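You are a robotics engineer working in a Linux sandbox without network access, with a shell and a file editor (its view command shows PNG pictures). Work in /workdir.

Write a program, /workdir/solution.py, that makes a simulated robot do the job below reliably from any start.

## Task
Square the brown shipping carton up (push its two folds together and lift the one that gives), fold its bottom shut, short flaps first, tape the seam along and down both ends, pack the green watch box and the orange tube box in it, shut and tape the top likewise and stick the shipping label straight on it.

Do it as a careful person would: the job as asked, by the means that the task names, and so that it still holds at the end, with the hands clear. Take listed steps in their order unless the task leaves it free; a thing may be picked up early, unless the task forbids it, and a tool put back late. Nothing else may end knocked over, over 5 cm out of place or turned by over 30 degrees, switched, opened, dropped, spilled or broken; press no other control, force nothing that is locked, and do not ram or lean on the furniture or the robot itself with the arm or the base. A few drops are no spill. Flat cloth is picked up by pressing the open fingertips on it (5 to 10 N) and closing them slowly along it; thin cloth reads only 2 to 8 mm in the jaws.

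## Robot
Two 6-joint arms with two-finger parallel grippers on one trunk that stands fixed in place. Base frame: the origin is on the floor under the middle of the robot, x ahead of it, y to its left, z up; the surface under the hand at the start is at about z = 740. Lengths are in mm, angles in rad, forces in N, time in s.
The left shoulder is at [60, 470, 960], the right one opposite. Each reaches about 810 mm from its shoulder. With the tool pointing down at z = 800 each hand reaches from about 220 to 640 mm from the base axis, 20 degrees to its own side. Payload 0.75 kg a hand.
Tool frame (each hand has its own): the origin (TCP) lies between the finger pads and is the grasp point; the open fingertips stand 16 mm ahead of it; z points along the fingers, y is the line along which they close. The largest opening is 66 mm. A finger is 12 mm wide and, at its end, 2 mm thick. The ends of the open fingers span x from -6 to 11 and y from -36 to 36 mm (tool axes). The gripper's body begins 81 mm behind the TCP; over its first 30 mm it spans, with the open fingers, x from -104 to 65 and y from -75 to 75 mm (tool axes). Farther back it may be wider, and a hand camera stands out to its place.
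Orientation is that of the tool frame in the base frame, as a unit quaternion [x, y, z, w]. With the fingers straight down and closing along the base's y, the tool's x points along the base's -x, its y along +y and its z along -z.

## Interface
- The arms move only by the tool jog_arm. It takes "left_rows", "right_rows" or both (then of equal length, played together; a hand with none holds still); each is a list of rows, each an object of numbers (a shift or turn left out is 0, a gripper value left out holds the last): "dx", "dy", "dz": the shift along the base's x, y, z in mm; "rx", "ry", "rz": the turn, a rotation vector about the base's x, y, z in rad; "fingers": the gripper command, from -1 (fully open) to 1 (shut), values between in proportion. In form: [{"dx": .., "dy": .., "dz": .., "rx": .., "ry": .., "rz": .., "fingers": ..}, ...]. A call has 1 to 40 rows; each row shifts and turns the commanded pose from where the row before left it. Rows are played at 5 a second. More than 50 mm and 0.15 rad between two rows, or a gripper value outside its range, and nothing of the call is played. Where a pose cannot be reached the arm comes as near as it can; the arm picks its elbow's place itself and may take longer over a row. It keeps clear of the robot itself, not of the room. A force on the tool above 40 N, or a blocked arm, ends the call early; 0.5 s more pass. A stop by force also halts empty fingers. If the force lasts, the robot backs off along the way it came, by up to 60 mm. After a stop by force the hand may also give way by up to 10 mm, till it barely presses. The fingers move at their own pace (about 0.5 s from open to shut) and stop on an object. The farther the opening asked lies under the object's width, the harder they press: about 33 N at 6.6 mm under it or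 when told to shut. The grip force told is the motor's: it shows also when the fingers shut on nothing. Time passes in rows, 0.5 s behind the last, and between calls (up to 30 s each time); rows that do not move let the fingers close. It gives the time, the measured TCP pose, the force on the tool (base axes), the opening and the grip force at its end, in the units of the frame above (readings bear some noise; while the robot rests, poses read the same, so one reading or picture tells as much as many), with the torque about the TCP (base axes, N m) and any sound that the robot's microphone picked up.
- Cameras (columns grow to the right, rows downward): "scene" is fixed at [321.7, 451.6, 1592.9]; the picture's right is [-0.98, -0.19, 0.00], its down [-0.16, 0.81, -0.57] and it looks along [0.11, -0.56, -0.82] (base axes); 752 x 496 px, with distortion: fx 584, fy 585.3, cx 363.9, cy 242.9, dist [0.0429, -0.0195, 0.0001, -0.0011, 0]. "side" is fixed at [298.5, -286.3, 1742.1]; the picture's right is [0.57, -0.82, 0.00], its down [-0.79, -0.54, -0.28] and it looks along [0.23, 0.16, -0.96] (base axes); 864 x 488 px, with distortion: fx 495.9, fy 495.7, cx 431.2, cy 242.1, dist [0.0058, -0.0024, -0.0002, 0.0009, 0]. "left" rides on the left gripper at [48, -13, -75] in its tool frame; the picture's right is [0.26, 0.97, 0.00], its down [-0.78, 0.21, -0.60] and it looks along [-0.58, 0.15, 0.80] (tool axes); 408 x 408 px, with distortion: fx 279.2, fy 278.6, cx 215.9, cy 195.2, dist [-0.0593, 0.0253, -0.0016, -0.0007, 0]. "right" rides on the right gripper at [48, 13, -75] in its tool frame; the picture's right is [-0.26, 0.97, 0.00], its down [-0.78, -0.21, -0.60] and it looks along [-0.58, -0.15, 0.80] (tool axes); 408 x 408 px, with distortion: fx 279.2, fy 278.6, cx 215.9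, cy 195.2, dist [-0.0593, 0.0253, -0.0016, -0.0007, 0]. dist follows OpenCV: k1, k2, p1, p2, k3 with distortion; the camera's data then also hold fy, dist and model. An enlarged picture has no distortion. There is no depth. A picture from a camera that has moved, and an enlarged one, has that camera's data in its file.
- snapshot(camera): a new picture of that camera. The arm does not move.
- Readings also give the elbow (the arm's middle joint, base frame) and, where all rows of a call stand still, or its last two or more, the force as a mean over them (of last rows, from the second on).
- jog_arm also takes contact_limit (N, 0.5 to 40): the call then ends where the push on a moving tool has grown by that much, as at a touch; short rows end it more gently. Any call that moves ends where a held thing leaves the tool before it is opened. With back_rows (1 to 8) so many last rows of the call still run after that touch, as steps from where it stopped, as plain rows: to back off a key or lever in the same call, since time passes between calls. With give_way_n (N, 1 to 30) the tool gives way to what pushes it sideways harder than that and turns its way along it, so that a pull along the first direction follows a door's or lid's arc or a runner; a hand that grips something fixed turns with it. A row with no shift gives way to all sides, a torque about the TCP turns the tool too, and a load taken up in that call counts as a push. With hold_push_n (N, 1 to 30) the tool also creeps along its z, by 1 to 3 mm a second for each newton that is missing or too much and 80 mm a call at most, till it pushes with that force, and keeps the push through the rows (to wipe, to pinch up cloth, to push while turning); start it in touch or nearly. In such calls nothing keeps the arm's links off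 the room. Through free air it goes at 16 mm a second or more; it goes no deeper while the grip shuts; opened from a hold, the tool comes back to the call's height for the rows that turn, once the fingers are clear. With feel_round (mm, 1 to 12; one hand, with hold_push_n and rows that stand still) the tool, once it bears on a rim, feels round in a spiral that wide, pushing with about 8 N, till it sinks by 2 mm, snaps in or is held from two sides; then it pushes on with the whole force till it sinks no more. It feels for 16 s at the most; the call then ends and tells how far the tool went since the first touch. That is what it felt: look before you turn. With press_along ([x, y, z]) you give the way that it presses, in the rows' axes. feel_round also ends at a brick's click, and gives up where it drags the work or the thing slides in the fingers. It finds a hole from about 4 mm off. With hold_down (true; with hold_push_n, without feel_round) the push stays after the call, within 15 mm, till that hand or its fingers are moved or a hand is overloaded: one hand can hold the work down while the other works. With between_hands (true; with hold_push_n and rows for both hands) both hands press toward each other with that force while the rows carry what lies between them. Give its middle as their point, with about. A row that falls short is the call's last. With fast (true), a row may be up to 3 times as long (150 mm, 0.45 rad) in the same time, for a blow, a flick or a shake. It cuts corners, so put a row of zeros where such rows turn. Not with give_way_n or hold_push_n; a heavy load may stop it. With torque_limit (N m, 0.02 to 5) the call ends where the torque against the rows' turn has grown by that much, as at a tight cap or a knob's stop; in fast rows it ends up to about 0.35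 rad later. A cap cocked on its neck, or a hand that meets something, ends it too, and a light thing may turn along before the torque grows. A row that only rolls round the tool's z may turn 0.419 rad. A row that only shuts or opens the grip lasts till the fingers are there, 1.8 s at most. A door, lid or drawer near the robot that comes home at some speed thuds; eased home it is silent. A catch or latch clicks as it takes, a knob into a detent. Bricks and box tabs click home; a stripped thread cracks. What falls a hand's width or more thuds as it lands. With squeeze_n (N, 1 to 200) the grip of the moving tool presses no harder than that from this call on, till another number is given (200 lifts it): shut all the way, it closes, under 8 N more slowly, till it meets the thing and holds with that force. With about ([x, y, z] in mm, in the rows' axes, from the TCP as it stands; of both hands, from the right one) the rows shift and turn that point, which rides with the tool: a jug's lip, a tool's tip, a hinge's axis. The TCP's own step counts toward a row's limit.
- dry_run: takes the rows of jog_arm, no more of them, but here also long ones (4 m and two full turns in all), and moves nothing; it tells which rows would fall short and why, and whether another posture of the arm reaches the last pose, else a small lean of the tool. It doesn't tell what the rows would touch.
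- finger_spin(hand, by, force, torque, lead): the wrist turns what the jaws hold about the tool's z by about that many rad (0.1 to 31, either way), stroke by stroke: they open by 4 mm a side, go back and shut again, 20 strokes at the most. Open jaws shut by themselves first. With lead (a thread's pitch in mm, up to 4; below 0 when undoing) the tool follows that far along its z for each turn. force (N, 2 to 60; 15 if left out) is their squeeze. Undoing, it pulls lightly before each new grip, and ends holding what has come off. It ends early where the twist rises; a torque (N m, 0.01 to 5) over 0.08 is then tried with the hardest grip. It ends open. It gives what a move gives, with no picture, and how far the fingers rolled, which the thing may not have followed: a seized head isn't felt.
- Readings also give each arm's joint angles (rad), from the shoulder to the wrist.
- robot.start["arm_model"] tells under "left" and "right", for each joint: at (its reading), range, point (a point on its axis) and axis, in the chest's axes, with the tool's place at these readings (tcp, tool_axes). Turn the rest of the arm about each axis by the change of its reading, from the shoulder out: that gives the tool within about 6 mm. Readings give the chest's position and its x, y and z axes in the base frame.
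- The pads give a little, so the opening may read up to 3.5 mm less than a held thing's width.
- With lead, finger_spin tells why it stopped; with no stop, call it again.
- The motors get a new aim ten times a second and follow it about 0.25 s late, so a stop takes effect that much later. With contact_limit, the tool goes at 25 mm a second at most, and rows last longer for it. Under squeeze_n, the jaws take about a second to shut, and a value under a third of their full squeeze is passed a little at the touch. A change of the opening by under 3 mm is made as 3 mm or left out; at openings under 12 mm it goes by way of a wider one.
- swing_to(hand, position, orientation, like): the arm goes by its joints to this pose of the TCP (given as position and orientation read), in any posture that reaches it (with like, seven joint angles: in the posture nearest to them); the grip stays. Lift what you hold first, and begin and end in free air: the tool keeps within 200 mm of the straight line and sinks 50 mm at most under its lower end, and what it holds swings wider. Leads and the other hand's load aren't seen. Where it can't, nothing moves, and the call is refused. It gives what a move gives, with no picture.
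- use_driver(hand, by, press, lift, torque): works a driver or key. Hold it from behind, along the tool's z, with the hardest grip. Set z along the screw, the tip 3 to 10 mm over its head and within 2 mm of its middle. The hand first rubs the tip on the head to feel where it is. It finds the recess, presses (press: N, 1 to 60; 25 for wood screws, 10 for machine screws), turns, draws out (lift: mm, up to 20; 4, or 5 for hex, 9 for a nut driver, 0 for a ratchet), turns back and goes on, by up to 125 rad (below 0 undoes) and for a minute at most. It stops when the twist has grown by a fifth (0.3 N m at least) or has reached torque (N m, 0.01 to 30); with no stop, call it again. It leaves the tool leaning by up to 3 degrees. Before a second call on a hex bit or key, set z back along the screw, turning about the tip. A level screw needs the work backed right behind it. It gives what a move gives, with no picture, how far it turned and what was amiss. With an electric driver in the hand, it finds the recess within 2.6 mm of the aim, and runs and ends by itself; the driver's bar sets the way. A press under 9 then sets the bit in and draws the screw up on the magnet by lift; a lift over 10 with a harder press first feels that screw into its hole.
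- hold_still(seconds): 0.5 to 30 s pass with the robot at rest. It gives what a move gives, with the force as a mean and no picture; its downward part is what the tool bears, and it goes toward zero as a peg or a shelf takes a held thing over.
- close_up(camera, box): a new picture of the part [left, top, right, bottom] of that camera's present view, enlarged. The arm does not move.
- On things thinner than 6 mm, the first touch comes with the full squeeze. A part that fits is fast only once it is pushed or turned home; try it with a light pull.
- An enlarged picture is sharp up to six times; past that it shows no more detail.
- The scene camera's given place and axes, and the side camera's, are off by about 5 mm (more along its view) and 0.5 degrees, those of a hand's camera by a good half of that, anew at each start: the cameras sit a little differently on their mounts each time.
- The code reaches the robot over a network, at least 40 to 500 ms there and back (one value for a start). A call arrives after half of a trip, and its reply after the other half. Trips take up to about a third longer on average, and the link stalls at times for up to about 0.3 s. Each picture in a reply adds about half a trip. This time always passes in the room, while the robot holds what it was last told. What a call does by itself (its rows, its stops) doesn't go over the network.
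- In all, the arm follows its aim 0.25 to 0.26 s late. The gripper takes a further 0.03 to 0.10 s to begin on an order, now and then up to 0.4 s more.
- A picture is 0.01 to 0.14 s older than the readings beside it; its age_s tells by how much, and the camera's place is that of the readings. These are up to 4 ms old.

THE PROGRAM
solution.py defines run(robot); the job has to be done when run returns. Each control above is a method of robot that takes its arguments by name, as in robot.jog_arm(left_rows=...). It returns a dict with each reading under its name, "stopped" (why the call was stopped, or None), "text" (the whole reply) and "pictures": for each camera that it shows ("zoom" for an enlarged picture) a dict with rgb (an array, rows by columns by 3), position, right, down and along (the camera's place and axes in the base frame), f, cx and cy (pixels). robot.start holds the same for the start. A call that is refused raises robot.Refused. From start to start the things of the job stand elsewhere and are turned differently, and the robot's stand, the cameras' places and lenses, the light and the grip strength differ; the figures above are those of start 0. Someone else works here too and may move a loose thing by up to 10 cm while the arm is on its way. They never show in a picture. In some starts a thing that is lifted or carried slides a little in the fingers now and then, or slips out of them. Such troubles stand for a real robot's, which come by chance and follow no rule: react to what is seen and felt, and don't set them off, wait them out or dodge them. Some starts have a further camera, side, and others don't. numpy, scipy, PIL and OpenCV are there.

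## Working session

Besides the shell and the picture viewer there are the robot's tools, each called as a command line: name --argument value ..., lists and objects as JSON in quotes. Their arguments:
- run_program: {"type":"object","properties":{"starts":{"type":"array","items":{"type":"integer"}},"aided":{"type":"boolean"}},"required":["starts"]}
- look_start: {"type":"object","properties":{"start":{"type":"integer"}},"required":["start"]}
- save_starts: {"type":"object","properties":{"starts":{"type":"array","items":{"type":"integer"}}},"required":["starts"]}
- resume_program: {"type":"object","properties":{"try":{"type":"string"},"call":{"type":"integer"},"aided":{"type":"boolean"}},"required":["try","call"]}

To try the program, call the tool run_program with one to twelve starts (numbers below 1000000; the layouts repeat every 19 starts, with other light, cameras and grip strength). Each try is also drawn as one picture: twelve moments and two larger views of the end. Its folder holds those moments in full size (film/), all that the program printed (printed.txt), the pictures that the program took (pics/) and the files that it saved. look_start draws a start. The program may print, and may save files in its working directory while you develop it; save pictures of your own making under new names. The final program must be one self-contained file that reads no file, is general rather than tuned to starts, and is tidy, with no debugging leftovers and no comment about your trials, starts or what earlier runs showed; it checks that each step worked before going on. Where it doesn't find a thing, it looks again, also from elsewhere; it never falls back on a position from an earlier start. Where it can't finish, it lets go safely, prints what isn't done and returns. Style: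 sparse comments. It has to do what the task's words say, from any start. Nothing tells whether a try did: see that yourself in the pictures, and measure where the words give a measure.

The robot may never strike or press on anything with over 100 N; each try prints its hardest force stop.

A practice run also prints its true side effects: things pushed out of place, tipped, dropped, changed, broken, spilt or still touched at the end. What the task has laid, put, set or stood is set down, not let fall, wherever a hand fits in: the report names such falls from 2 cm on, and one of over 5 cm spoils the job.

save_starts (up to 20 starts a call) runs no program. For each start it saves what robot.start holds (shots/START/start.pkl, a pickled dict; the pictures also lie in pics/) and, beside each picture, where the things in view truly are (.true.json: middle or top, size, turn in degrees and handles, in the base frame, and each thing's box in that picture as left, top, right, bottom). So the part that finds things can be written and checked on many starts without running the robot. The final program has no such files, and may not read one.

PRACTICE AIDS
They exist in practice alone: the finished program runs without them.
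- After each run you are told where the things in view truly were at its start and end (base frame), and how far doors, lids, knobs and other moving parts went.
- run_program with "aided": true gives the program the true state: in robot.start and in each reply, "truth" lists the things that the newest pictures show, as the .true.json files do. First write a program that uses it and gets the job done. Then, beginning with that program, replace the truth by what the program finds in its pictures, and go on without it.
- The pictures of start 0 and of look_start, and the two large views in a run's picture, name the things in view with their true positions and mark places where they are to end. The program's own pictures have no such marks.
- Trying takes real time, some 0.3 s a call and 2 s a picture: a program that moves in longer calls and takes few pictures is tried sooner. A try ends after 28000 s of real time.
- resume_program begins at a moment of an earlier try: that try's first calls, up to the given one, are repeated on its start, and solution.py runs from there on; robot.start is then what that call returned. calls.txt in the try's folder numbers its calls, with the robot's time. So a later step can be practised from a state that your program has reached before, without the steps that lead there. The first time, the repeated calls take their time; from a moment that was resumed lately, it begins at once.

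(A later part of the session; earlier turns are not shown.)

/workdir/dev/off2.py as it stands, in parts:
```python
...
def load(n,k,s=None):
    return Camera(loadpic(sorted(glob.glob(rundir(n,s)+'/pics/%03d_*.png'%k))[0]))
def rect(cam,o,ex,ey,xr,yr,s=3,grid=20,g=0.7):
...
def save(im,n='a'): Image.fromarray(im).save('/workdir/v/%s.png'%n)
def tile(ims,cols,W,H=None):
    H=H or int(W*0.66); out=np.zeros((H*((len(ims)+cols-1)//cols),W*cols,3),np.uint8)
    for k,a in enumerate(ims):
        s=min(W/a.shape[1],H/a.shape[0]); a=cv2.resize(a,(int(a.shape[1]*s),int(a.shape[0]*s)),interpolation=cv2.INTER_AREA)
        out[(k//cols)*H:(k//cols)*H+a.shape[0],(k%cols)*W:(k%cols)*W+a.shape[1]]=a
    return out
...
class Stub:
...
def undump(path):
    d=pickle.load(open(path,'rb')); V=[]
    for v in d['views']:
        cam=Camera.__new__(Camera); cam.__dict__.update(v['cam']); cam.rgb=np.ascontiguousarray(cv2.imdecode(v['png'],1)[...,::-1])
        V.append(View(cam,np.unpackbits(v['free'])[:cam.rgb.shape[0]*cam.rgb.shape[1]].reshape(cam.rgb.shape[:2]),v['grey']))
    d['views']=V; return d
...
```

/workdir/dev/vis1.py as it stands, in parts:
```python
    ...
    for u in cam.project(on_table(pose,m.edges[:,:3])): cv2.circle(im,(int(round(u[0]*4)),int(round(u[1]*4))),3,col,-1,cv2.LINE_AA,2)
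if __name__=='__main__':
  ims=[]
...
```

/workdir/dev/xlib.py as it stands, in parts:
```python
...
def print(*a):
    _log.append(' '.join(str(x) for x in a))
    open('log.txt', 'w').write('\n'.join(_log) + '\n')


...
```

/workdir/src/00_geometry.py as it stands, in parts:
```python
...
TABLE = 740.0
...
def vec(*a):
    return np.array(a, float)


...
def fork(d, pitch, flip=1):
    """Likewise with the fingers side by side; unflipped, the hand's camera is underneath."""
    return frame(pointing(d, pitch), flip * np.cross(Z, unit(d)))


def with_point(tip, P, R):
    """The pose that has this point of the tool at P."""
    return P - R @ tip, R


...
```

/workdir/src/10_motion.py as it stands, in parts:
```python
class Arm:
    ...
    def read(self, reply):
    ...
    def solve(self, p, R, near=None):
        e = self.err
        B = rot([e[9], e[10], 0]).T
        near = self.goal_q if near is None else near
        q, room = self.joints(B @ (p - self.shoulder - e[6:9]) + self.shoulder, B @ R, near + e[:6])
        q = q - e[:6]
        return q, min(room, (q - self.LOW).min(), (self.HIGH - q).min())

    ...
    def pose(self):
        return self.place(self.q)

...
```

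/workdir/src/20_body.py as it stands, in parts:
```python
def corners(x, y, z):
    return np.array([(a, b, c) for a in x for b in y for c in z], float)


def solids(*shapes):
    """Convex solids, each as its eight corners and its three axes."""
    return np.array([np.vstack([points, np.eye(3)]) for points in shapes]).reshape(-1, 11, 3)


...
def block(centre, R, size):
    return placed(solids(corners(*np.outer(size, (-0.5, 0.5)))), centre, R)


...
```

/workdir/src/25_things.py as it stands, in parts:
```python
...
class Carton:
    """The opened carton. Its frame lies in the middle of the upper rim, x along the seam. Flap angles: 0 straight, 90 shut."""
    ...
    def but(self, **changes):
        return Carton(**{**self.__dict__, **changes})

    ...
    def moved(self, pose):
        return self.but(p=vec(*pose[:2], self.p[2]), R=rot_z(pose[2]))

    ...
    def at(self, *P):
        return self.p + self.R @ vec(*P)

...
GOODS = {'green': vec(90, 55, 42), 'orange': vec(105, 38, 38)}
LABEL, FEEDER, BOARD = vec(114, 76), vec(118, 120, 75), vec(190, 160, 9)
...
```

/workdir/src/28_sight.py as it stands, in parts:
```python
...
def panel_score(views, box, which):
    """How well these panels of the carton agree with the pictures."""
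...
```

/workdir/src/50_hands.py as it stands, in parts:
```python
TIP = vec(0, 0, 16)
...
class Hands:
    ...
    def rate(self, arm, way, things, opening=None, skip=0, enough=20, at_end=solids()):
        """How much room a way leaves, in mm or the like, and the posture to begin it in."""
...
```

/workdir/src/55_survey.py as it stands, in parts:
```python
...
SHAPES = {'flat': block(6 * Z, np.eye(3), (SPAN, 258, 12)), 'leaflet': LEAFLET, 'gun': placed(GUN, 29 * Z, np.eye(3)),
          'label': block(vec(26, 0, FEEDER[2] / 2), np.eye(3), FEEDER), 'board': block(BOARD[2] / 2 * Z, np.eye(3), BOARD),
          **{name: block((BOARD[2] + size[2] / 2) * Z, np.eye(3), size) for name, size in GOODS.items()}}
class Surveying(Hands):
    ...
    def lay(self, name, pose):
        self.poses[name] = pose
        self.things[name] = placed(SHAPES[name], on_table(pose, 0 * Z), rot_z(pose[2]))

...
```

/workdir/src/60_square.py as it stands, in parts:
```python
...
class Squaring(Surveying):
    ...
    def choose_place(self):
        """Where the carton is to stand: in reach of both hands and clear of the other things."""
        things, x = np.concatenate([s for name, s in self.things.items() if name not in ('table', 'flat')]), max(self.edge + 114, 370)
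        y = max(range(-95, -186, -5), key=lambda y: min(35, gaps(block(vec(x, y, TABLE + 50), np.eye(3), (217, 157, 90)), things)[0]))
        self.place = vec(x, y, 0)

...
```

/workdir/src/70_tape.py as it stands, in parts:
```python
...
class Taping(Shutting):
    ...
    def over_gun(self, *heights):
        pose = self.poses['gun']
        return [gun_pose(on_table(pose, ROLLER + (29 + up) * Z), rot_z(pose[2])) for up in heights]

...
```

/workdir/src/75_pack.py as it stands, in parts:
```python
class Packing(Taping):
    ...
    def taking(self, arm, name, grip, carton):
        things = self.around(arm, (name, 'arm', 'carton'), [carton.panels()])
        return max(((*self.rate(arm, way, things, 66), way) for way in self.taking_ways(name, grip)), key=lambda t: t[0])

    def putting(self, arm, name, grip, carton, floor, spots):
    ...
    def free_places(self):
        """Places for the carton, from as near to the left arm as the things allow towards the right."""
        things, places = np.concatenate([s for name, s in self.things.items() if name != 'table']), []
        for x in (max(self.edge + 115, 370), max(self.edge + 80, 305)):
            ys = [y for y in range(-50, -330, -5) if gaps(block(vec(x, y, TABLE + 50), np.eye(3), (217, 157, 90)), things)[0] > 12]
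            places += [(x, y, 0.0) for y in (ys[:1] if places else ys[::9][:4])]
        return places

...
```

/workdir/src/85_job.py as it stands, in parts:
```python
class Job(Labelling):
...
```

View /workdir/v/a.png

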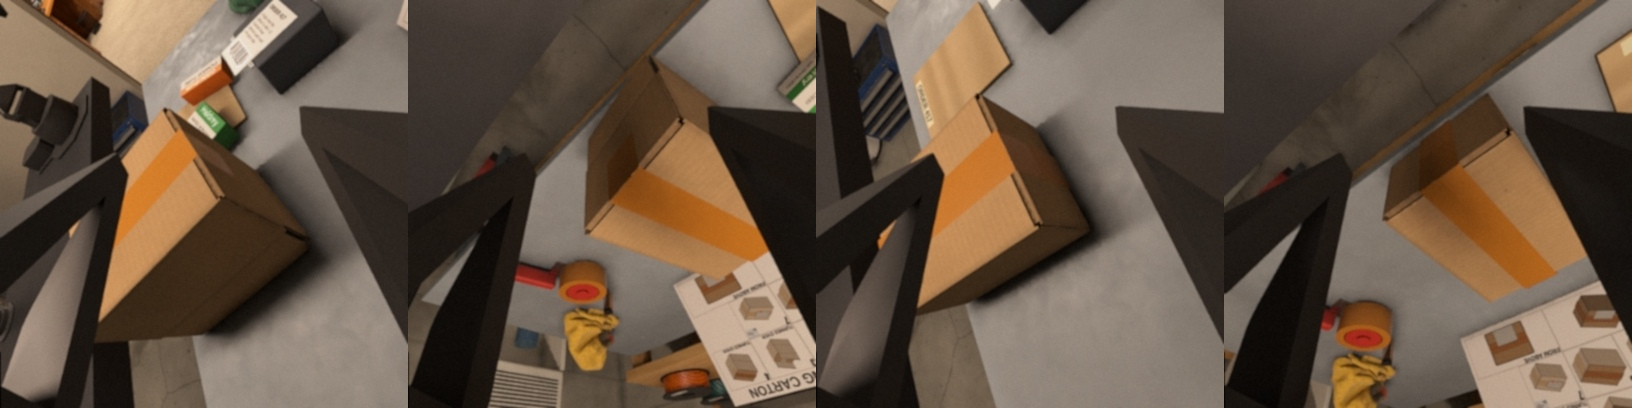

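```bash
cd /workdir; for s in 2 5; do grep -vE "^ *(fold -?[0-9]|nip )|heard: rip|held thing" runs/056_start$s/log.txt | cut -c1-185 | sed -n '/^== 1/,$p' | grep -v -E "^astride|^seen" ; done
```

```text
== 1 square the carton t=96 calls 47 cpu 12
  match flat    [ 447 -231]  -93 views 3 clear 0.64 shown 2.6 like 0.99 err [0 0] 0
  flap 2 true -0.0
  choose right lever room 12.0 (52,) [ 0.96  0.12  2.49 -1.3   0.56 -2.52]
  choose left hold room 12.0 (-95, 46, 0.4) [ 0.98  1.02  0.92  0.36  0.45 -0.57]
  match flat    [ 447 -231]  -93 views 4 clear 0.63 shown 2.0 like 0.90 err [0 0] 0
  match flat    [ 458 -228]  -90 views 4 clear 0.49 shown 3.3 like 0.94 err [2 0] 1
  flap 44 true 42.5
  choose right carry room 18.1 (-1,) [ 1.02  0.25  2.49 -1.65  0.65  0.97]
  match flat    [ 458 -228]  -89 views 4 clear 0.49 shown 2.6 like 0.84 err [ 3 -1] 1
pinched    t=143 L [436 -62 863] [ 2 -2 -1] R [ 376 -253  776] [-3 -3  7] op 2.5 bbf=-42 lw=2 rw=2 [array([ 457.25, -152.24,  742.  ]), -90.4276204982354, 0]
  choose left push room 20.0 (0, 1) [ 0.65  0.29  1.38  0.6   1.06 -1.14]
bent       t=162 L [ 401 -138  955] [-4  8 -4] R [ 375 -113 1059] [ 0 -3  3] op 2.5 bbf=-36 lw=135 rw=135 [array([ 429.27, -284.04,  932.  ]), -95.4276204982354, 8]
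released   t=165 L [389  12 916] [ 3 -2 -3] R [ 368 -108 1057] [-1  0 -2] op 2.5 bbf=-32 lw=84 rw=84 [array([ 412.21, -156.91,  872.  ]), -96.4276204982354, 12]
upright    t=176 R [  38 -104   27] [5 2 0] op 2.5 [ 400 -105 1006] yaw 4 tilt 13 skew 9 [  0   0   0 -46] [0 0 0 0]
down       t=181 R [  39 -105   28] [-2 -2  5] op 2.5 [398 -96 930] yaw 5 tilt 5 skew 9 [  0   0   0 -44] [0 0 0 0]
  fit  views 3 clear 0.19 shown 2.9 err [-2 -8  0] -8 skew -9 [  0  -2   2 143]
  VISION FAIL
== 2 fold the far short flap of the bottom t=187 calls 106 cpu 17
  choose right fold room 6.8 (30, -1, -12) [ 0.72  0.33  1.44 -0.13  0.6  -1.16]
     pose 7 [434.89 -88.71 948.47] q [ 0.85  0.26  1.81 -0.52  0.37 -0.68] room 0.96 part 8 gap 6.8 to [395.47 -19.8  960.01] trunk 0 50.0
  fit? views 2 clear 0.41 shown 1.6 err [ 0 -1  0] 0 skew 0 [ 0  0  0 -1]
creased    t=220 R [45  2 67] [ 0  1 -3] op 0.0 [395 -87 922] yaw 3 tilt 0 skew 3 [ 66  -1   0 -43] [0 1 0 1]
  fit  views 3 clear 0.26 shown 2.9 err [ 1 -7  0] 7 skew 6 [ 2 -1 -2  1]
  VISION FAIL
  choose right straddle room 11.9 (18, -1, 12) [ 0.66  0.68  0.81  0.3   1.45 -0.96]
  fit? views 3 clear 0.40 shown 1.7 err [ 0 -1  0] 1 skew 0 [ 2 -1  0 -1]
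nipped     t=244 R [81 18 48] [-4 -3 -1] op 60.0 [397 -94 922] yaw 4 tilt 0 skew 3 [109  -1   0 -43] [0 1 0 1]
  fit  views 3 clear 0.45 shown 2.9 err [ 0 -1  0] 1 skew -0 [ 1 -1  0 -1]
== 3 fold the near short flap of the bottom t=247 calls 145 cpu 25
  choose right fold room 18.9 (-30, 1, -12) [ 0.73  0.33  1.44  0.8   1.58 -0.53]
  fit? views 2 clear 0.39 shown 1.5 err [-1 -1  0] 0 skew -0 [-17  -1   0  -1]
creased    t=276 R [-52  18  71] [ 1  0 -2] op 0.0 [399 -93 922] yaw 4 tilt 0 skew 3 [ 89  -1  64 -43] [0 1 0 1]
  fit  views 3 clear 0.50 shown 3.0 err [ 0 -1  0] 0 skew 0 [-1 -1 -2 -1]
  choose right straddle room 13.0 (-18, 1, -12) [ 0.87  0.18  1.61  0.29  1.12 -0.85]
  fit? views 3 clear 0.45 shown 1.9 err [ 0 -1  0] 0 skew 0 [ 1 -1 -2 -1]
nipped     t=304 R [-77  10  46] [ 0  1 -3] op 60.4 [395 -97 922] yaw 4 tilt 0 skew 3 [ 88  -1  94 -43] [0 1 0 1]
  fit  views 3 clear 0.46 shown 2.9 err [-1  0  0] 1 skew 0 [ 0  1 -2 -1]
== 4 fold the long flaps of the bottom and tape them t=306 calls 183 cpu 33
  choose right fold room 20.0 (0, 1, 0) [0.76 0.42 1.27 0.7  1.03 0.43]
  fit? views 2 clear 0.42 shown 1.7 err [ 0 -1  0] 1 skew 0 [ 0 -1 -6 -1]
creased    t=332 R [  1  74 126] [ 0  0 -2] op 0.0 [ 395 -103  922] yaw 4 tilt 0 skew 3 [ 88  19  90 -43] [ 0 -1  0  2]
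  fit  views 3 clear 0.46 shown 3.0 err [0 0 0] 0 skew 0 [ 0  1  2 -1]
  choose left push room 20.0 (0, -1) [0.81 0.37 1.59 1.02 0.61 0.15]
  choose right push room 20.0 (0, 1) [ 0.05  0.46  1.97  1.52  1.48 -0.9 ]
  fit? views 2 clear 0.45 shown 1.6 err [-1  0  0] 1 skew 0 [-4  1 -4 -1]
folded     t=365 L [-4 22  7] [0 0 6] R [ 20 -21   1] [ 0  0 10] op 0.0 [ 397 -106  922] yaw 5 tilt 0 skew 1 [90 85 90 90] [ 0  2  0 -1]
palm       t=368 L [ -4 -17   2] [-2  5  9] R [ 20 -20   1] [-1 -2 10] op 0.0 [ 397 -107  922] yaw 5 tilt 0 skew 1 [90 87 90 90] [0 2 0 0]
  fit  views 3 clear 0.36 shown 2.6 err [ 1 -2  0] 2 skew 2 [ 6 -3 -2  0]
  match gun     [ 487 -483]    1 views 4 clear 0.51 shown 3.1 like 0.86 err [4 3] 1
  match gun     [ 486 -483]   -0 views 4 clear 0.49 shown 2.5 like 0.86 err [3 3] -1
TROUBLE the right hand cannot reach [ 434. -500.  761.]
trouble    t=388 L [ -4 -17   2] [ 0  3 10] op 65.7 [ 398 -108  922] yaw 5 tilt 0 skew 1 [90 87 90 90] [0 1 0 1]
GAVE UP no free way for the right hand
trouble    t=398 op 65.7 [390 -86 922] yaw 4 tilt 0 skew 2 [89 51 90 53] [ 0  2  0 -1]
== 1 square the carton t=102 calls 46 cpu 12
  match flat    [ 386 -204]  -83 views 3 clear 0.64 shown 2.9 like 1.00 err [0 0] 0
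  flap 0 true -0.0
  planned (np.float64(7.662641453276365), array([ 440.  , -200.  ,   -1.47]))
  choose right rub room 12.0 (0, 270) [ 0.68  0.4   1.79  0.03  0.92 -2.56]
  match flat    [ 386 -205]  -84 views 2 clear 0.65 shown 1.1 like 1.00 err [1 0] -0
  match flat    [ 431 -198]  -84 views 3 clear 0.64 shown 2.7 like 1.00 err [1 1] 0
  choose right lever room 4.0 (52,) [ 0.99  0.1   2.53 -1.44  0.47 -2.48]
     pose 1 [ 314.54 -257.53  777.43] q [ 0.99  0.33  2.53 -1.86  0.49 -2.  ] room 0.57 part 6 gap 60.0 to [ 811.43 -165.07  765.  ] trunk 6 4.0
  choose left hold room 12.0 (-95, 52, 0.4) [ 1.04  0.88  1.14  0.02  0.43 -0.07]
  match flat    [ 431 -198]  -84 views 4 clear 0.64 shown 2.0 like 0.87 err [1 0] 0
  match flat    [ 439 -195]  -81 views 4 clear 0.53 shown 3.5 like 0.93 err [1 1] 0
  flap 42 true 44.1
  choose right carry room -2.1 (-1,) [ 1.09  0.25  2.55 -1.85  0.65  1.14]
     pose 0 [ 316.5  -238.89  818.08] q [ 1.09  0.25  2.55 -1.85  0.65  1.14] room 0.55 part 6 gap 60.0 to [ 811.43 -165.07  765.  ] trunk 6 -2.1
  match flat    [ 439 -195]  -81 views 4 clear 0.55 shown 2.6 like 0.83 err [1 0] 0
pinched    t=186 L [392 -31 866] [ 0 -1 -2] R [ 362 -232  776] [-2 -3  8] op 2.4 bbf=-40 lw=2 rw=2 [array([ 426.82, -121.54,  742.  ]), -81.45615530786945, 0]
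  choose left push room 20.0 (0, 1) [ 0.65  0.29  1.39  0.6   1.06 -1.12]
TROUBLE no free way for the left hand
trouble    t=192 L [399 -33 871] [0 1 0] R [ 369 -109 1050] [-1 -3 -4] op 2.4 bbf=-33 lw=89 rw=89 [array([ 423.51, -160.51,  865.  ]), -90.45615530786945, 10]
GAVE UP no free way for the right hand
trouble    t=202 L [ 300  382 1066] [ 2 -1  0] R [ 368 -106 1056] [ 0  1 -1] op 2.4 bbf=-27 lbf=2 lw=62 rw=62 [array([411.15, -80.41, 886.  ]), -91.45615530786945, 16]
```

View /workdir/runs/056_start5/film.png

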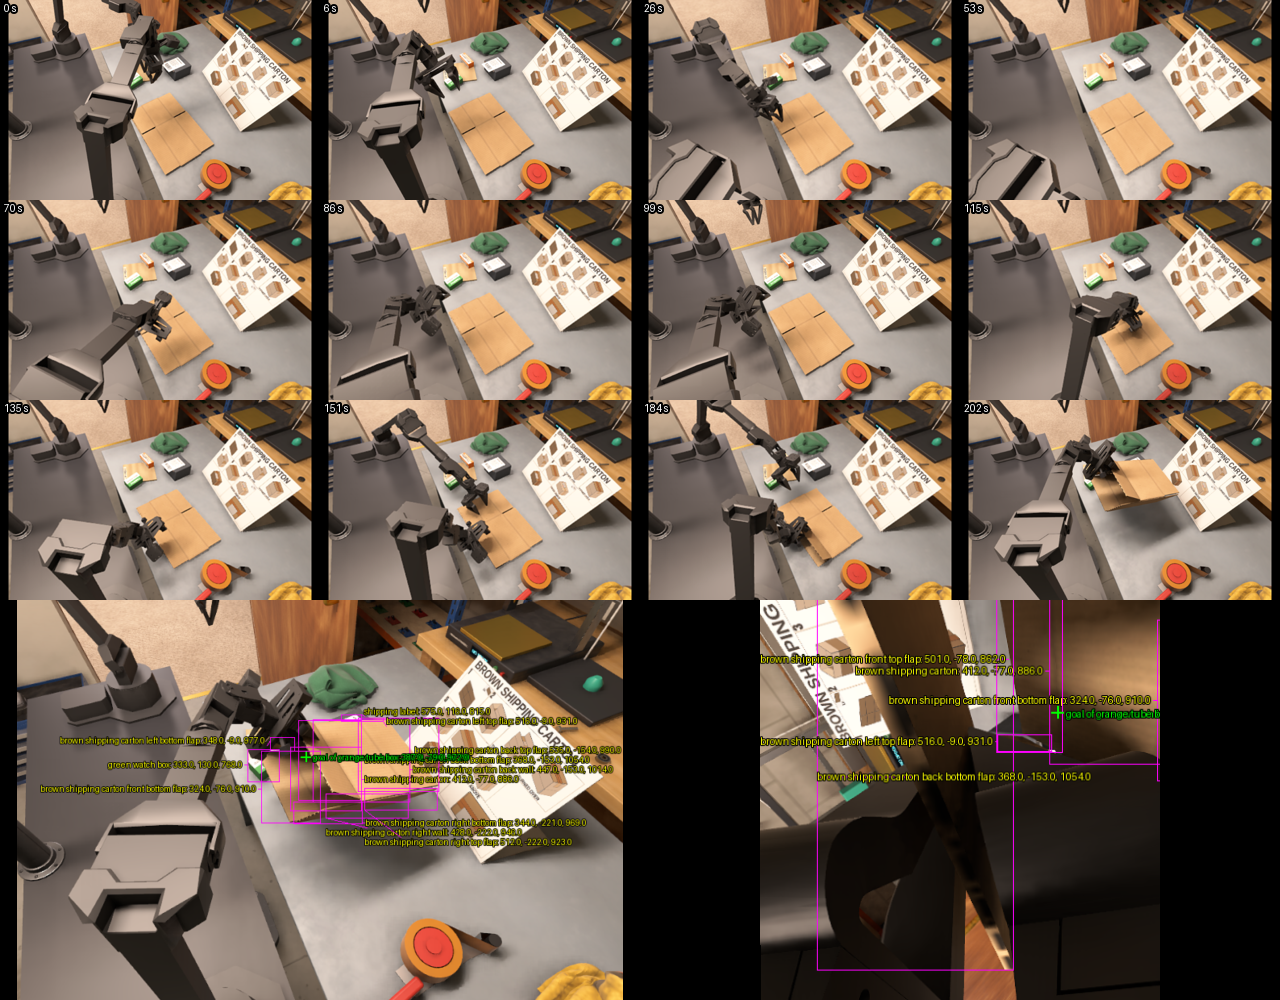

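```bash
cd /workdir
cat > /tmp/t2.py <<'E'
exec(open('/workdir/dev/off2.py').read())
np.set_printoptions(precision=2)
L=pickle.load(open('v/layouts.pkl','rb'))
job=Job(Stub(0)); r=job.right
for i in range(19):
    job.poses=L[i]['poses']; out=[]
    for up in (0,40,130):
        p,R=job.over_gun(up)[0]
        q,room=r.solve(p,R,vec(0,0.3,2,0,-0.5,0)); out.append(q[3:])
    P=L[i]['poses']
    print(i,L[i]['edge'],*[(n[:3],np.round(P[n][:2]).astype(int).tolist(),round(np.degrees(P[n][2]))) for n in ('gun','green','orange','label')],*out[:2])
E
python3 /tmp/t2.py
```

```text
0 285 ('gun', [499, -509], 10) ('gre', [455, 100], -77) ('ora', [483, 223], 162) ('lab', [604, 140], 0) [-0.91 -0.35  0.48] [-1.27 -0.29  0.86]
1 190 ('gun', [381, -522], 3) ('gre', [409, 146], 73) ('ora', [402, 275], 111) ('lab', [526, 94], 22) [-0.56 -0.59  0.04] [-0.82 -0.42  0.34]
2 285 ('gun', [491, -484], 3) ('gre', [367, 266], 20) ('ora', [503, 209], -124) ('lab', [614, 163], -6) [-0.36 -0.34  0.18] [-0.6  -0.21  0.42]
3 285 ('gun', [484, -573], 10) ('gre', [355, 156], 29) ('ora', [484, 79], -121) ('lab', [621, 72], 0) [-1.28 -0.41  0.66] [-1.59 -0.39  0.98]
4 190 ('gun', [386, -651], 12) ('gre', [401, -6], -123) ('ora', [261, 107], 10) ('lab', [517, -24], -17) [-1.68 -0.58  0.61] [-1.88 -0.6   0.85]
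5 235 ('gun', [422, -489], 11) ('gre', [333, 130], -163) ('ora', [468, 262], -81) ('lab', [575, 116], 7) [-0.68 -0.5   0.17] [-0.97 -0.37  0.49]
6 285 ('gun', [497, -458], 15) ('gre', [337, 223], -167) ('ora', [499, 169], 73) ('lab', [604, 190], 0) [-0.81 -0.35  0.42] [-1.17 -0.27  0.8 ]
7 235 ('gun', [435, -445], 17) ('gre', [308, 314], 12) ('ora', [452, 242], 82) ('lab', [563, 163], -1) [-0.65 -0.47  0.2 ] [-0.94 -0.35  0.51]
8 235 ('gun', [460, -629], 3) ('gre', [324, 153], -9) ('ora', [456, 17], -176) ('lab', [566, 10], 7) [-1.29 -0.42  0.64] [-1.59 -0.4   0.96]
9 235 ('gun', [454, -478], 3) ('gre', [382, 108], 179) ('ora', [473, 160], -76) ('lab', [566, 126], 8) [-0.29 -0.43  0.1 ] [-0.47 -0.27  0.28]
10 235 ('gun', [437, -414], 2) ('gre', [329, 306], -102) ('ora', [430, 216], -2) ('lab', [558, 194], 13) [ 0.14 -0.47 -0.04] [ 0.22 -0.29 -0.13]
11 190 ('gun', [379, -535], 4) ('gre', [315, 183], 113) ('ora', [426, 151], -100) ('lab', [511, 82], 3) [-0.68 -0.58  0.07] [-0.97 -0.43  0.4 ]
12 285 ('gun', [494, -501], 3) ('gre', [389, 143], -154) ('ora', [503, 274], 94) ('lab', [628, 120], -13) [-0.52 -0.33  0.26] [-0.82 -0.22  0.58]
13 235 ('gun', [456, -499], 18) ('gre', [314, 256], -141) ('ora', [431, 96], -7) ('lab', [568, 120], 10) [-1.1  -0.45  0.44] [-1.41 -0.4   0.79]
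14 285 ('gun', [510, -544], 8) ('gre', [378, 88], -172) ('ora', [463, 112], -89) ('lab', [626, 95], -1) [-1.09 -0.34  0.62] [-1.45 -0.3   1.  ]
15 285 ('gun', [468, -543], 10) ('gre', [367, 175], -79) ('ora', [455, 186], 100) ('lab', [617, 81], -25) [-1.05 -0.41  0.48] [-1.38 -0.36  0.83]
16 235 ('gun', [440, -417], 7) ('gre', [322, 195], 47) ('ora', [447, 209], 47) ('lab', [577, 234], -14) [-0.07 -0.46  0.02] [-0.11 -0.28  0.07]
17 285 ('gun', [476, -508], 12) ('gre', [343, 135], -46) ('ora', [496, 104], -124) ('lab', [601, 123], 2) [-0.91 -0.39  0.42] [-1.25 -0.33  0.78]
18 235 ('gun', [461, -507], 8) ('gre', [334, 257], 177) ('ora', [292, 169], 179) ('lab', [570, 149], -13) [-0.71 -0.41  0.29] [-1.02 -0.31  0.62]
```

```bash
cd /workdir; cat > /tmp/t1.py <<'E'
exec(open('/workdir/dev/off2.py').read())
ims=[]
for f in sorted(glob.glob('runs/056_start0/d*_tape.pkl')):
    d=undump(f); b=Carton(**d['box']); x=d['x']; cam=d['views'][0].cam
    ims.append(rect(cam,b.at(x*108.5,0,0),b.R[:,1]*x,Z,(-85,85),(-120,15),2.3,20,0.4))
    print(f, (cam.pos-b.p)@b.R)
for f in ('d036_carton','d070_carton'):
    d=undump('runs/056_start0/%s.pkl'%f); b=Carton(**d['true'])
    for v in d['views'][:2]: ims.append(rect(v.cam,b.at(0,0,3.5),b.R[:,0],b.R[:,1],(-120,120),(-90,90),1.6,0,0.8))
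save(tile(ims,4,390,310))
E
python3 /tmp/t1.py; grep -n "snap" runs/052_start0/log.txt runs/05[01]*/log.txt runs/04[5-9]*/log.txt -B3 -A1 | grep -v roller | cut -c1-130 | sed 's/L \[[^]]*\] \[[^]]*\]//' | head -40
```

```text
runs/056_start0/d037_tape.pkl [ 164.2 -209.5  151.2]
runs/056_start0/d038_tape.pkl [-210.   126.   191.9]
runs/056_start0/d071_tape.pkl [ 202.2 -140.1  188. ]
runs/056_start0/d072_tape.pkl [-224.5   81.8  220.5]
runs/052_start0/log.txt-5-  NOTE heard: rip
runs/052_start0/log.txt-6-116 -52 80 t=702  R [114   2 -58] [12  3 -5] op 22.2 [388 -60 848] yaw 1 tilt 
runs/052_start0/log.txt:8:  NOTE heard: snap, rip
runs/052_start0/log.txt-9-116 -36 80 t=704  R [113   1 -42] [ 7  1 -7] op 22.2 [388 -60 848] yaw 1 tilt 
--
runs/052_start0/log.txt-63-near leg   t=739  R [-111    1  -54] [-4  0 -1] op 21.8 [388 -60 848] yaw 1 tilt
runs/052_start0/log.txt:65:  NOTE heard: snap, rip, snap
runs/052_start0/log.txt-66-taped      t=742  R [-148    5   44] [-1  0 -8] op 21.8 [388 -60 848] yaw 1 tilt
--
runs/051_start0/log.txt-32-  NOTE heard: rip
runs/051_start0/log.txt-33-116 -52 80 t=703  R [109   2 -59] [12  4 -5] op 22.6 [388 -60 848] yaw 1 tilt
runs/051_start0/log.txt:35:  NOTE heard: snap, rip, rip
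runs/051_start0/log.txt-36-116 -5 80  t=705  R [107   2 -16] [ 6  1 -8] op 22.9 [388 -60 848] yaw 1 tilt
--
runs/051_start0/log.txt-49-  NOTE heard: rip, rip
runs/051_start0/log.txt-50--65 11 61  t=722  R [-24   7   7] [3 3 1] op 22.6 [339 -62 848] yaw 5 tilt 0 ske
runs/051_start0/log.txt:52:  NOTE heard: snap
runs/051_start0/log.txt-53-after      t=723  R [-31   5   1] [ 1  4 -2] op 22.6 [339 -62 848] yaw 5 tilt 0 
--
runs/051_start0/log.txt-72-taped      t=736  R [-100   10   42] [ 0  0 -7] op 21.8 [339 -62 848] yaw 7 tilt
runs/051_start0/log.txt-74-== 44 put_gun_back t=736 calls 448
runs/051_start0/log.txt:75:  NOTE heard: snap
runs/051_start0/log.txt-76-gun down   t=748  op 21.8 [339 -62 848] yaw 7 tilt 0 skew 1 [91 90 91 90] [90 90
--
runs/045_start0/log.txt-60-near leg   t=311  R [-117   -3  -57] [-6  0 -2] op 21.5 [404 -82 922] yaw -5 til
runs/045_start0/log.txt:62:  NOTE heard: snap
runs/045_start0/log.txt-63-taped      t=314  R [-145    1   44] [ 0  1 -7] op 21.5 [404 -82 922] yaw -5 til
```

View /workdir/v/a.png

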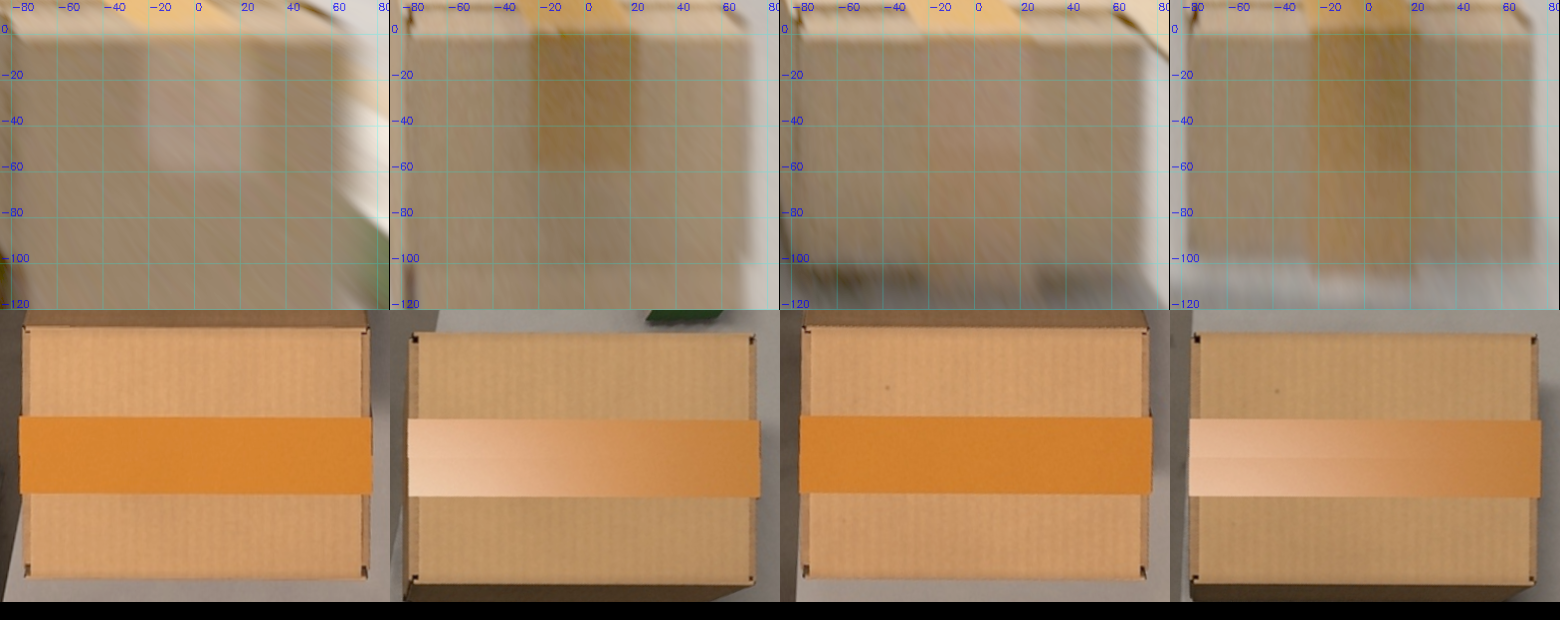

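```bash
cd /workdir
cat > /tmp/t3.py <<'E'
exec(open('/workdir/dev/off2.py').read())
for f in sorted(glob.glob('runs/056_start[02]/d*_carton.pkl')):
    d=undump(f)
    if not d['arm']: continue
    t=Carton(**d['true']); pr=Carton(**d['prior']); t.upper=np.where(np.isnan(t.upper),pr.upper,t.upper); t.lower=pr.lower
    out=[]
    for side in range(4):
        A=np.arange(-72,113,4); S=np.array([panel_score(d['views'],t.but(upper=np.where(np.arange(4)==side,a,t.upper)),[4+side]) for a in A])
        near=abs(A-t.upper[side])<=4; far=abs(A-t.upper[side])>=12
        out.append('%4.0f:%4.0f|%4d:%4.0f'%(t.upper[side],S[near].max(),A[far][S[far].argmax()],S[far].max()))
    print(f[14:20],*out,sep='   ')
E
python3 /tmp/t3.py
```

```text
0/d016      0: 128| 112:  17      0: 152| 104:  48      0: 156|  84:  49    -40: 190| 100: 122
0/d018     68: 125|  12:  52     -1: 163|  88:  42      0: 142|  88:  41    -39: 159| 104:  88
0/d020    108: 111|  96:  74     -1: 169|  12:  40      0: 156|  96:  64    -39: 213| 104: 119
0/d022     90: 146| 104: 110     -1: 175|  12:  58     66: 170|  40:  67    -39: 195| 104: 107
0/d024     90: 165| 104: 126     -1: 200| 104:  72     94: 112|  76:  91    -39: 219| 104:  98
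0/d026     90: 135| 108: 120     21: 151| 100:  65     88: 118|  76:  94    -39: 186|  80: 106
0/d028     90:  25| 112:  33     86: 117|  72:  26     90:  31| 108:  33     90:  81|  68: 114
0/d031     90:  33| 104:  29     87: 191|  60:  81     90:  33|  12:  46     90:  95|  68: 131
0/d033     90:  25|  16:  33     88: 120|  72:  33     90:  29|  40:  51     90: 105|  68: 113
0/d036     90:  37| 104:  27     90:  70|  48: 120     90:  21|  12:  21     90:  75|  72: 128
0/d040     -0: 111|  12:  25      1: 160|  16:  79      0: 155| 100:  49      1: 146|  92:  60
0/d042     -0: 119|  12:  27    -32: 139|  96: 175      0: 154| 112:  68    -35: 171|  92:  99
0/d046     -0: 104|  12:  20    -31: 112| 112: 131      0: 108|  12:  39    -34: 155| 108:  95
0/d047     -0: 121|  92:  21    -31: 164| 112: 148      0: 137|  84:  67    -34: 197|  88: 119
0/d050     -0: 128|  92:  24    -31: 161| 100: 118      0: 147|  88:  83    -34: 194|  88: 129
0/d052     -0: 118|  12:  26    -31: 150| 112: 142      0: 170|  88: 107    -34: 162|  92:  97
0/d054     65: 132|  92:  61    -31: 134| 108: 119      0: 142|  84:  81    -34: 209|  92:  97
0/d056     91: 172| 104: 127    -31: 172| 100: 128      0: 155|  88: 105    -34: 198|  92: 108
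0/d058     91: 169| 108: 141    -31: 123| -48:  86     62: 199|  88: 106    -34: 177|  96: 100
0/d060     91: 174| 104: 124    -31: 142| 112: 116     89: 148|  76: 137    -34: 197| -48:  97
0/d062     92:  46|  16:  44     87: 134|  72:  34     92:  31|  40:  37     90:  92|  64: 116
0/d065     91:  40| 104:  31     87: 181|  48:  86     90:  36|   0:  82     90: 100|  68: 137
0/d067     91:  24| 104:  20     88: 117|  76:  37     91:  30| 104:  30     90: 101|  68: 114
0/d070     91:  36| 112:  31     90:  64|  72: 103     91:  28|   0:  19     90:  69|  68: 129
2/d016      0: 108|  16:  16      0:  80| 112:  54      0: 132|  12:  28    -43: 204|  76: 105
2/d018     66: 167|  84:  50     -1: 115|  88:  72      0: 121|  88:  31    -43: 163|  72: 106
2/d020    109: 159|  96: 135     -1: 152|  88:  74      0: 140|  88:  58    -43: 186|  76: 123
2/d022     89: 179| 104: 135     -1: 163|  96:  40     64: 168|   8:  61    -43: 190| -56:  88
2/d024     88: 183| 104: 110     -1: 172|  36:  65     94: 146|  80: 111    -43: 193|  76:  95
2/d026     88: 156| 104:  99     19: 197| 108:  69     90: 110|  76:  89    -43: 186| 104: 107
2/d028     90:  31|  40:  37     87: 135| 112:  36     90:  16| 112:  15     90:  87|  76:  88
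```

```bash
cd /workdir; cat > /tmp/t4.py <<'E'
exec(open('/workdir/dev/off2.py').read())
L=pickle.load(open('v/layouts.pkl','rb'))
def setup(i):
    job=Job(Stub(i)); job.edge=L[i]['edge']; job.floors=dict(green=9,orange=9)
    job.things={'table':solids(corners((180,1100),(-900,900),(300,TABLE)))}
    for n,p in L[i]['poses'].items():
        if n!='flat': job.lay(n,p)
    job.choose_place(); x,y,_=job.place
    job.carton=Carton(vec(x,y,848),np.eye(3),0,(0,-32,0,-35),(90,)*4)
    return job
if __name__=='__main__':
  for i,name in ((1,'green'),(9,'orange'),(11,'orange'),(0,'green')):
    job=setup(i); size=GOODS[name]
    if name=='orange': del job.things['green']
    floor=TABLE+5+42*(name=='orange')
    spots=(lambda side:[(x,y*side,yaw*side) for yaw in (90,105) for y in (-17,-8) for x in (0,-6)]) if name=='green' else (lambda side:[(0,-8*side,90*side)])
    cs=[job.carton]+[job.carton.moved(p) for p in job.free_places()]
    print(i,name,[c.pose[:2].astype(int).tolist() for c in cs])
    for arm,side in ((job.left,1),(job.right,-1)):
      for flip in (1,-1):
        for tilt in (0,6,12,18,24):
          for along in (-12,):
            grip=with_point(TIP,vec(along,0,size[2]/2-15),fork(-X,90-tilt,flip))
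            tk=[round(job.taking(arm,name,grip,c)[0]) for c in cs]
            if max(tk)>-50: print('  ',arm.name,flip,tilt,along,tk,[round(job.putting(arm,name,grip,c,floor,spots(side))[0]) for c in cs])
E
python3 /tmp/t4.py
```

```text
1 green [[370, -95], [370, -50], [370, -95], [370, -140], [370, -185], [305, -50]]
   left 1 0 -12 [-1, -1, -1, -1, -1, -1] [-101, -101, -101, -102, -103, -100]
   left 1 6 -12 [-1, -1, -1, -1, -1, -1] [-101, -100, -101, -102, -102, -100]
   left 1 12 -12 [-1, -1, -1, -1, -1, -1] [-101, -100, -101, -101, -102, 4]
   left 1 18 -12 [-1, -1, -1, -1, -1, -1] [-100, 4, -100, -101, -101, 10]
   left 1 24 -12 [-1, -1, -1, -1, -1, -1] [-100, 1, -100, -101, -101, 1]
   left -1 0 -12 [-1, -1, -1, -1, -1, -1] [-101, -101, -101, -102, -103, -100]
   left -1 6 -12 [-1, -1, -1, -1, -1, -1] [-101, -100, -101, -102, -102, -100]
   left -1 12 -12 [-1, -1, -1, -1, -1, -1] [-101, -100, -101, -101, -102, -20]
   left -1 18 -12 [-1, -1, -1, -1, -1, -1] [-100, -38, -100, -101, -101, -36]
   left -1 24 -12 [-1, -1, -1, -1, -1, -1] [-100, -34, -100, -101, -101, -34]
9 orange [[370, -95], [370, -50], [370, -95], [370, -140], [370, -185], [315, -50]]
   left 1 0 -12 [-11, -11, -11, -11, -11, -11] [-101, -101, -101, -102, -103, -100]
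   left 1 6 -12 [-11, -11, -11, -11, -11, -11] [-101, -101, -101, -102, -102, -100]
   left 1 12 -12 [-8, -8, -8, -8, -8, -8] [-101, -100, -101, -101, -102, 10]
   left 1 18 -12 [-9, -9, -9, -9, -9, -9] [-100, 2, -100, -101, -102, 10]
   left 1 24 -12 [-9, -9, -9, -9, -9, -9] [-100, 9, -100, -101, -101, 9]
   left -1 0 -12 [-11, -11, -11, -11, -11, -11] [-101, -101, -101, -102, -103, -100]
   left -1 6 -12 [-11, -11, -11, -11, -11, -11] [-101, -101, -101, -102, -102, -100]
   left -1 12 -12 [-8, -8, -8, -8, -8, -8] [-101, -100, -101, -101, -102, -3]
   left -1 18 -12 [-9, -9, -9, -9, -9, -9] [-100, -16, -100, -101, -102, -16]
   left -1 24 -12 [-9, -9, -9, -9, -9, -9] [-100, -29, -100, -101, -101, -29]
11 orange [[370, -95], [370, -75], [370, -120], [370, -165], [370, -210], [305, -55]]
   left 1 0 -12 [-11, -11, -11, -11, -11, -11] [-101, -101, -102, -102, -103, -100]
   left 1 6 -12 [-15, -15, -15, -15, -15, -15] [-101, -101, -101, -102, -103, -100]
   left 1 12 -12 [-15, -15, -15, -15, -15, -15] [-101, -101, -101, -102, -102, 10]
   left 1 18 -12 [-13, -13, -13, -13, -13, -13] [-100, -100, -101, -101, -102, 10]
   left 1 24 -12 [-12, -12, -12, -12, -12, -12] [-100, 2, -100, -101, -102, 9]
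   left -1 0 -12 [-11, -11, -11, -11, -11, -13] [-101, -101, -102, -102, -103, -100]
   left -1 6 -12 [-15, -15, -15, -15, -15, -15] [-101, -101, -101, -102, -103, -100]
   left -1 12 -12 [-15, -15, -15, -15, -15, -15] [-101, -101, -101, -102, -102, -3]
   left -1 18 -12 [-13, -15, -13, -13, -13, -15] [-100, -100, -101, -101, -102, -16]
   left -1 24 -12 [-12, -14, -12, -12, -12, -14] [-100, -29, -100, -101, -102, -29]
0 green [[399, -95], [400, -50], [400, -95], [400, -140], [400, -185], [365, -50]]
   left 1 0 -12 [20, -13, 20, 20, 20, -6] [-102, -101, -102, -102, -103, -101]
   left 1 6 -12 [18, -20, 18, 20, 20, -19] [-101, -101, -101, -102, -102, -100]
   left 1 12 -12 [11, -29, 11, 20, 20, -27] [-101, -100, -101, -101, -102, -100]
   left 1 18 -12 [1, -24, 1, 20, 20, -24] [-101, -100, -101, -101, -102, 7]
   left 1 24 -12 [6, -17, 6, 20, 20, -17] [-100, 1, -100, -101, -101, 1]
   left -1 0 -12 [5, -29, 5, 20, 20, -29] [-102, -101, -102, -102, -103, -101]
   left -1 6 -12 [14, -25, 14, 20, 20, -15] [-101, -101, -101, -102, -102, -100]
   left -1 12 -12 [20, -16, 20, 20, 20, -10] [-101, -100, -101, -101, -102, -100]
   left -1 18 -12 [20, -6, 20, 20, 20, -6] [-101, -100, -101, -101, -102, -38]
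   left -1 24 -12 [20, 5, 20, 20, 20, 5] [-100, -34, -100, -101, -101, -34]
```

```bash
cd /workdir; python3 - <<'E'
import re
def sub(f,a,b,n=1):
    s=open(f).read(); assert a in s,(f,a); open(f,'w').write(s.replace(a,b) if n==0 else s.replace(a,b,n))
sub('src/55_survey.py',"""'label': block(vec(26, 0, FEEDER[2] / 2), np.eye(3), FEEDER), 'board': block(BOARD[2] / 2 * Z, np.eye(3), BOARD),""",
"""'label': np.concatenate([block(vec(26, 0, FEEDER[2] / 2), np.eye(3), FEEDER), block(FEEDER[2] * Z, np.eye(3), (*LABEL, 2))]),
          'board': block(BOARD[2] / 2 * Z, np.eye(3), BOARD),""")
sub('src/75_pack.py',"self.rate(arm, way, things, 66), way)","self.rate(arm, way, things, min(66, GOODS[name][1] + 14)), way)")
E
cat > /tmp/t5.py <<'E'
exec(open('/tmp/t4.py').read().split("if __name__")[0])
for i in map(int,sys.argv[1:]):
  for name in ('green','orange'):
    job=setup(i); size=GOODS[name]
    if name=='orange': del job.things['green']
    floor=TABLE+5+42*(name=='orange')
    spots=(lambda side:[(x,y*side,yaw*side) for yaw in (90,105) for y in (-17,-8) for x in (0,)]) if name=='green' else (lambda side:[(0,-8*side,90*side)])
    cs=[job.carton]+[job.carton.moved(p) for p in job.free_places()]; res=[]; anyg=[]
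    for arm,side in ((job.left,1),(job.right,-1)):
        for tilt in (0,6,12,18,24,32):
          for along in (-12,0,-24,12,-34):
            grip=with_point(TIP,vec(along,0,size[2]/2-15),fork(-X,90-tilt))
            tk=max(job.taking(arm,name,grip,c)[0] for c in (cs[0],cs[4]))
            anyg.append((round(tk),arm.name[0],tilt,along))
            if tk>0 and tilt<30:
                pt=max(job.putting(arm,name,grip,c,floor,spots(side))[0] for c in (cs if side<0 else (cs[1],cs[-1])))
                res.append((round(min(tk,pt)),arm.name[0],tilt,along))
    print(i,name,'direct',[max([r for r in res if abs(r[3])<=m],default=None) for m in (12,24,34)],'any',max(anyg),flush=True)
E
export OMP_NUM_THREADS=1; (python3 /tmp/t5.py 0 1 2 3 4 5 6 7 8 > /tmp/a.txt &  python3 /tmp/t5.py 9 10 11 12 13 14 15 16 17 18 > /tmp/b.txt; wait); cat /tmp/a.txt /tmp/b.txt | tr -d "'"
```

```text
0 green direct [(4, l, 18, -12), (10, l, 24, -24), (10, l, 24, -24)] any (20, l, 32, 0)
0 orange direct [(10, l, 18, 0), (10, l, 24, -24), (10, l, 24, -24)] any (20, l, 24, -24)
1 green direct [(-8, l, 24, 12), (-8, l, 24, 12), (-8, l, 24, 12)] any (6, l, 32, 12)
1 orange direct [(10, l, 18, 0), (10, l, 24, -24), (10, l, 24, -24)] any (20, l, 32, 12)
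2 green direct [(4, l, 18, -12), (10, l, 24, -24), (10, l, 24, -24)] any (20, l, 32, 12)
2 orange direct [(7, l, 12, 12), (7, l, 12, 12), (7, l, 12, 12)] any (16, l, 32, 12)
3 green direct [(1, l, 24, -12), (4, l, 24, -24), (4, l, 24, -24)] any (20, l, 32, 12)
3 orange direct [(5, l, 24, -12), (5, l, 24, -12), (5, l, 24, -12)] any (20, l, 12, -34)
4 green direct [(-9, r, 24, 0), (-9, r, 24, 0), (-9, r, 24, 0)] any (5, r, 24, 12)
4 orange direct [(6, r, 18, -12), (10, r, 18, -24), (10, r, 24, -34)] any (20, l, 32, 12)
5 green direct [(10, l, 18, -12), (10, l, 24, -24), (10, l, 24, -24)] any (20, l, 32, 12)
5 orange direct [(10, l, 18, 0), (10, l, 24, -24), (10, l, 24, -24)] any (20, l, 32, 12)
6 green direct [(4, l, 18, -12), (10, l, 24, -24), (10, l, 24, -24)] any (20, l, 32, 12)
6 orange direct [(0, l, 18, 12), (0, l, 18, 12), (0, l, 18, 12)] any (11, l, 32, 12)
7 green direct [(10, l, 18, -12), (10, l, 24, -24), (10, l, 24, -24)] any (20, l, 32, 12)
7 orange direct [(10, l, 18, 0), (10, l, 18, 0), (10, l, 24, -34)] any (20, l, 32, 12)
8 green direct [(1, l, 24, -12), (1, l, 24, -12), (1, l, 24, -12)] any (20, l, 32, 12)
8 orange direct [(10, r, 24, -12), (10, r, 24, -12), (10, r, 24, -12)] any (20, r, 32, 12)
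9 green direct [(10, l, 18, -12), (10, l, 24, -24), (10, l, 24, -24)] any (20, l, 32, 12)
9 orange direct [(1, l, 12, 12), (1, l, 12, 12), (1, l, 12, 12)] any (5, l, 32, 12)
10 green direct [(10, l, 18, -12), (10, l, 24, -24), (10, l, 24, -24)] any (20, l, 32, 12)
10 orange direct [(10, l, 18, 0), (10, l, 24, -24), (10, l, 24, -24)] any (20, l, 32, 12)
11 green direct [(10, l, 18, -12), (10, l, 24, -24), (10, l, 24, -24)] any (20, l, 18, 12)
11 orange direct [(1, l, 12, 12), (1, l, 12, 12), (1, l, 12, 12)] any (14, l, 32, 12)
12 green direct [(4, l, 18, -12), (10, l, 24, -24), (10, l, 24, -24)] any (20, l, 32, 12)
12 orange direct [(10, l, 18, 0), (10, l, 24, -24), (10, l, 24, -24)] any (20, l, 32, 12)
13 green direct [(10, l, 18, -12), (10, l, 24, -24), (10, l, 24, -24)] any (20, l, 32, 12)
13 orange direct [(10, l, 18, 0), (10, l, 24, -24), (10, l, 24, -24)] any (20, l, 32, 12)
14 green direct [(4, l, 18, -12), (10, l, 24, -24), (10, l, 24, -24)] any (20, r, 32, 12)
14 orange direct [(10, l, 18, 0), (10, l, 24, -24), (10, l, 24, -24)] any (20, l, 32, 12)
15 green direct [(1, l, 24, -12), (6, l, 24, -24), (6, l, 24, -24)] any (13, l, 0, 12)
15 orange direct [(10, l, 18, 0), (10, l, 24, -24), (10, l, 24, -24)] any (20, l, 32, 12)
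16 green direct [(10, l, 18, -12), (10, l, 24, -24), (10, l, 24, -24)] any (20, l, 32, 12)
16 orange direct [(10, l, 18, 0), (10, l, 24, -24), (10, l, 24, -24)] any (20, l, 32, 12)
17 green direct [(4, l, 18, -12), (4, l, 24, -24), (7, l, 24, -34)] any (20, l, 18, 0)
17 orange direct [(6, l, 12, 12), (6, l, 12, 12), (6, l, 12, 12)] any (16, l, 18, 12)
18 green direct [(9, l, 18, -12), (9, l, 18, -12), (9, l, 18, -12)] any (20, l, 0, -34)
18 orange direct [(10, l, 18, 0), (10, l, 24, -24), (10, l, 24, -24)] any (20, l, 32, 12)
```

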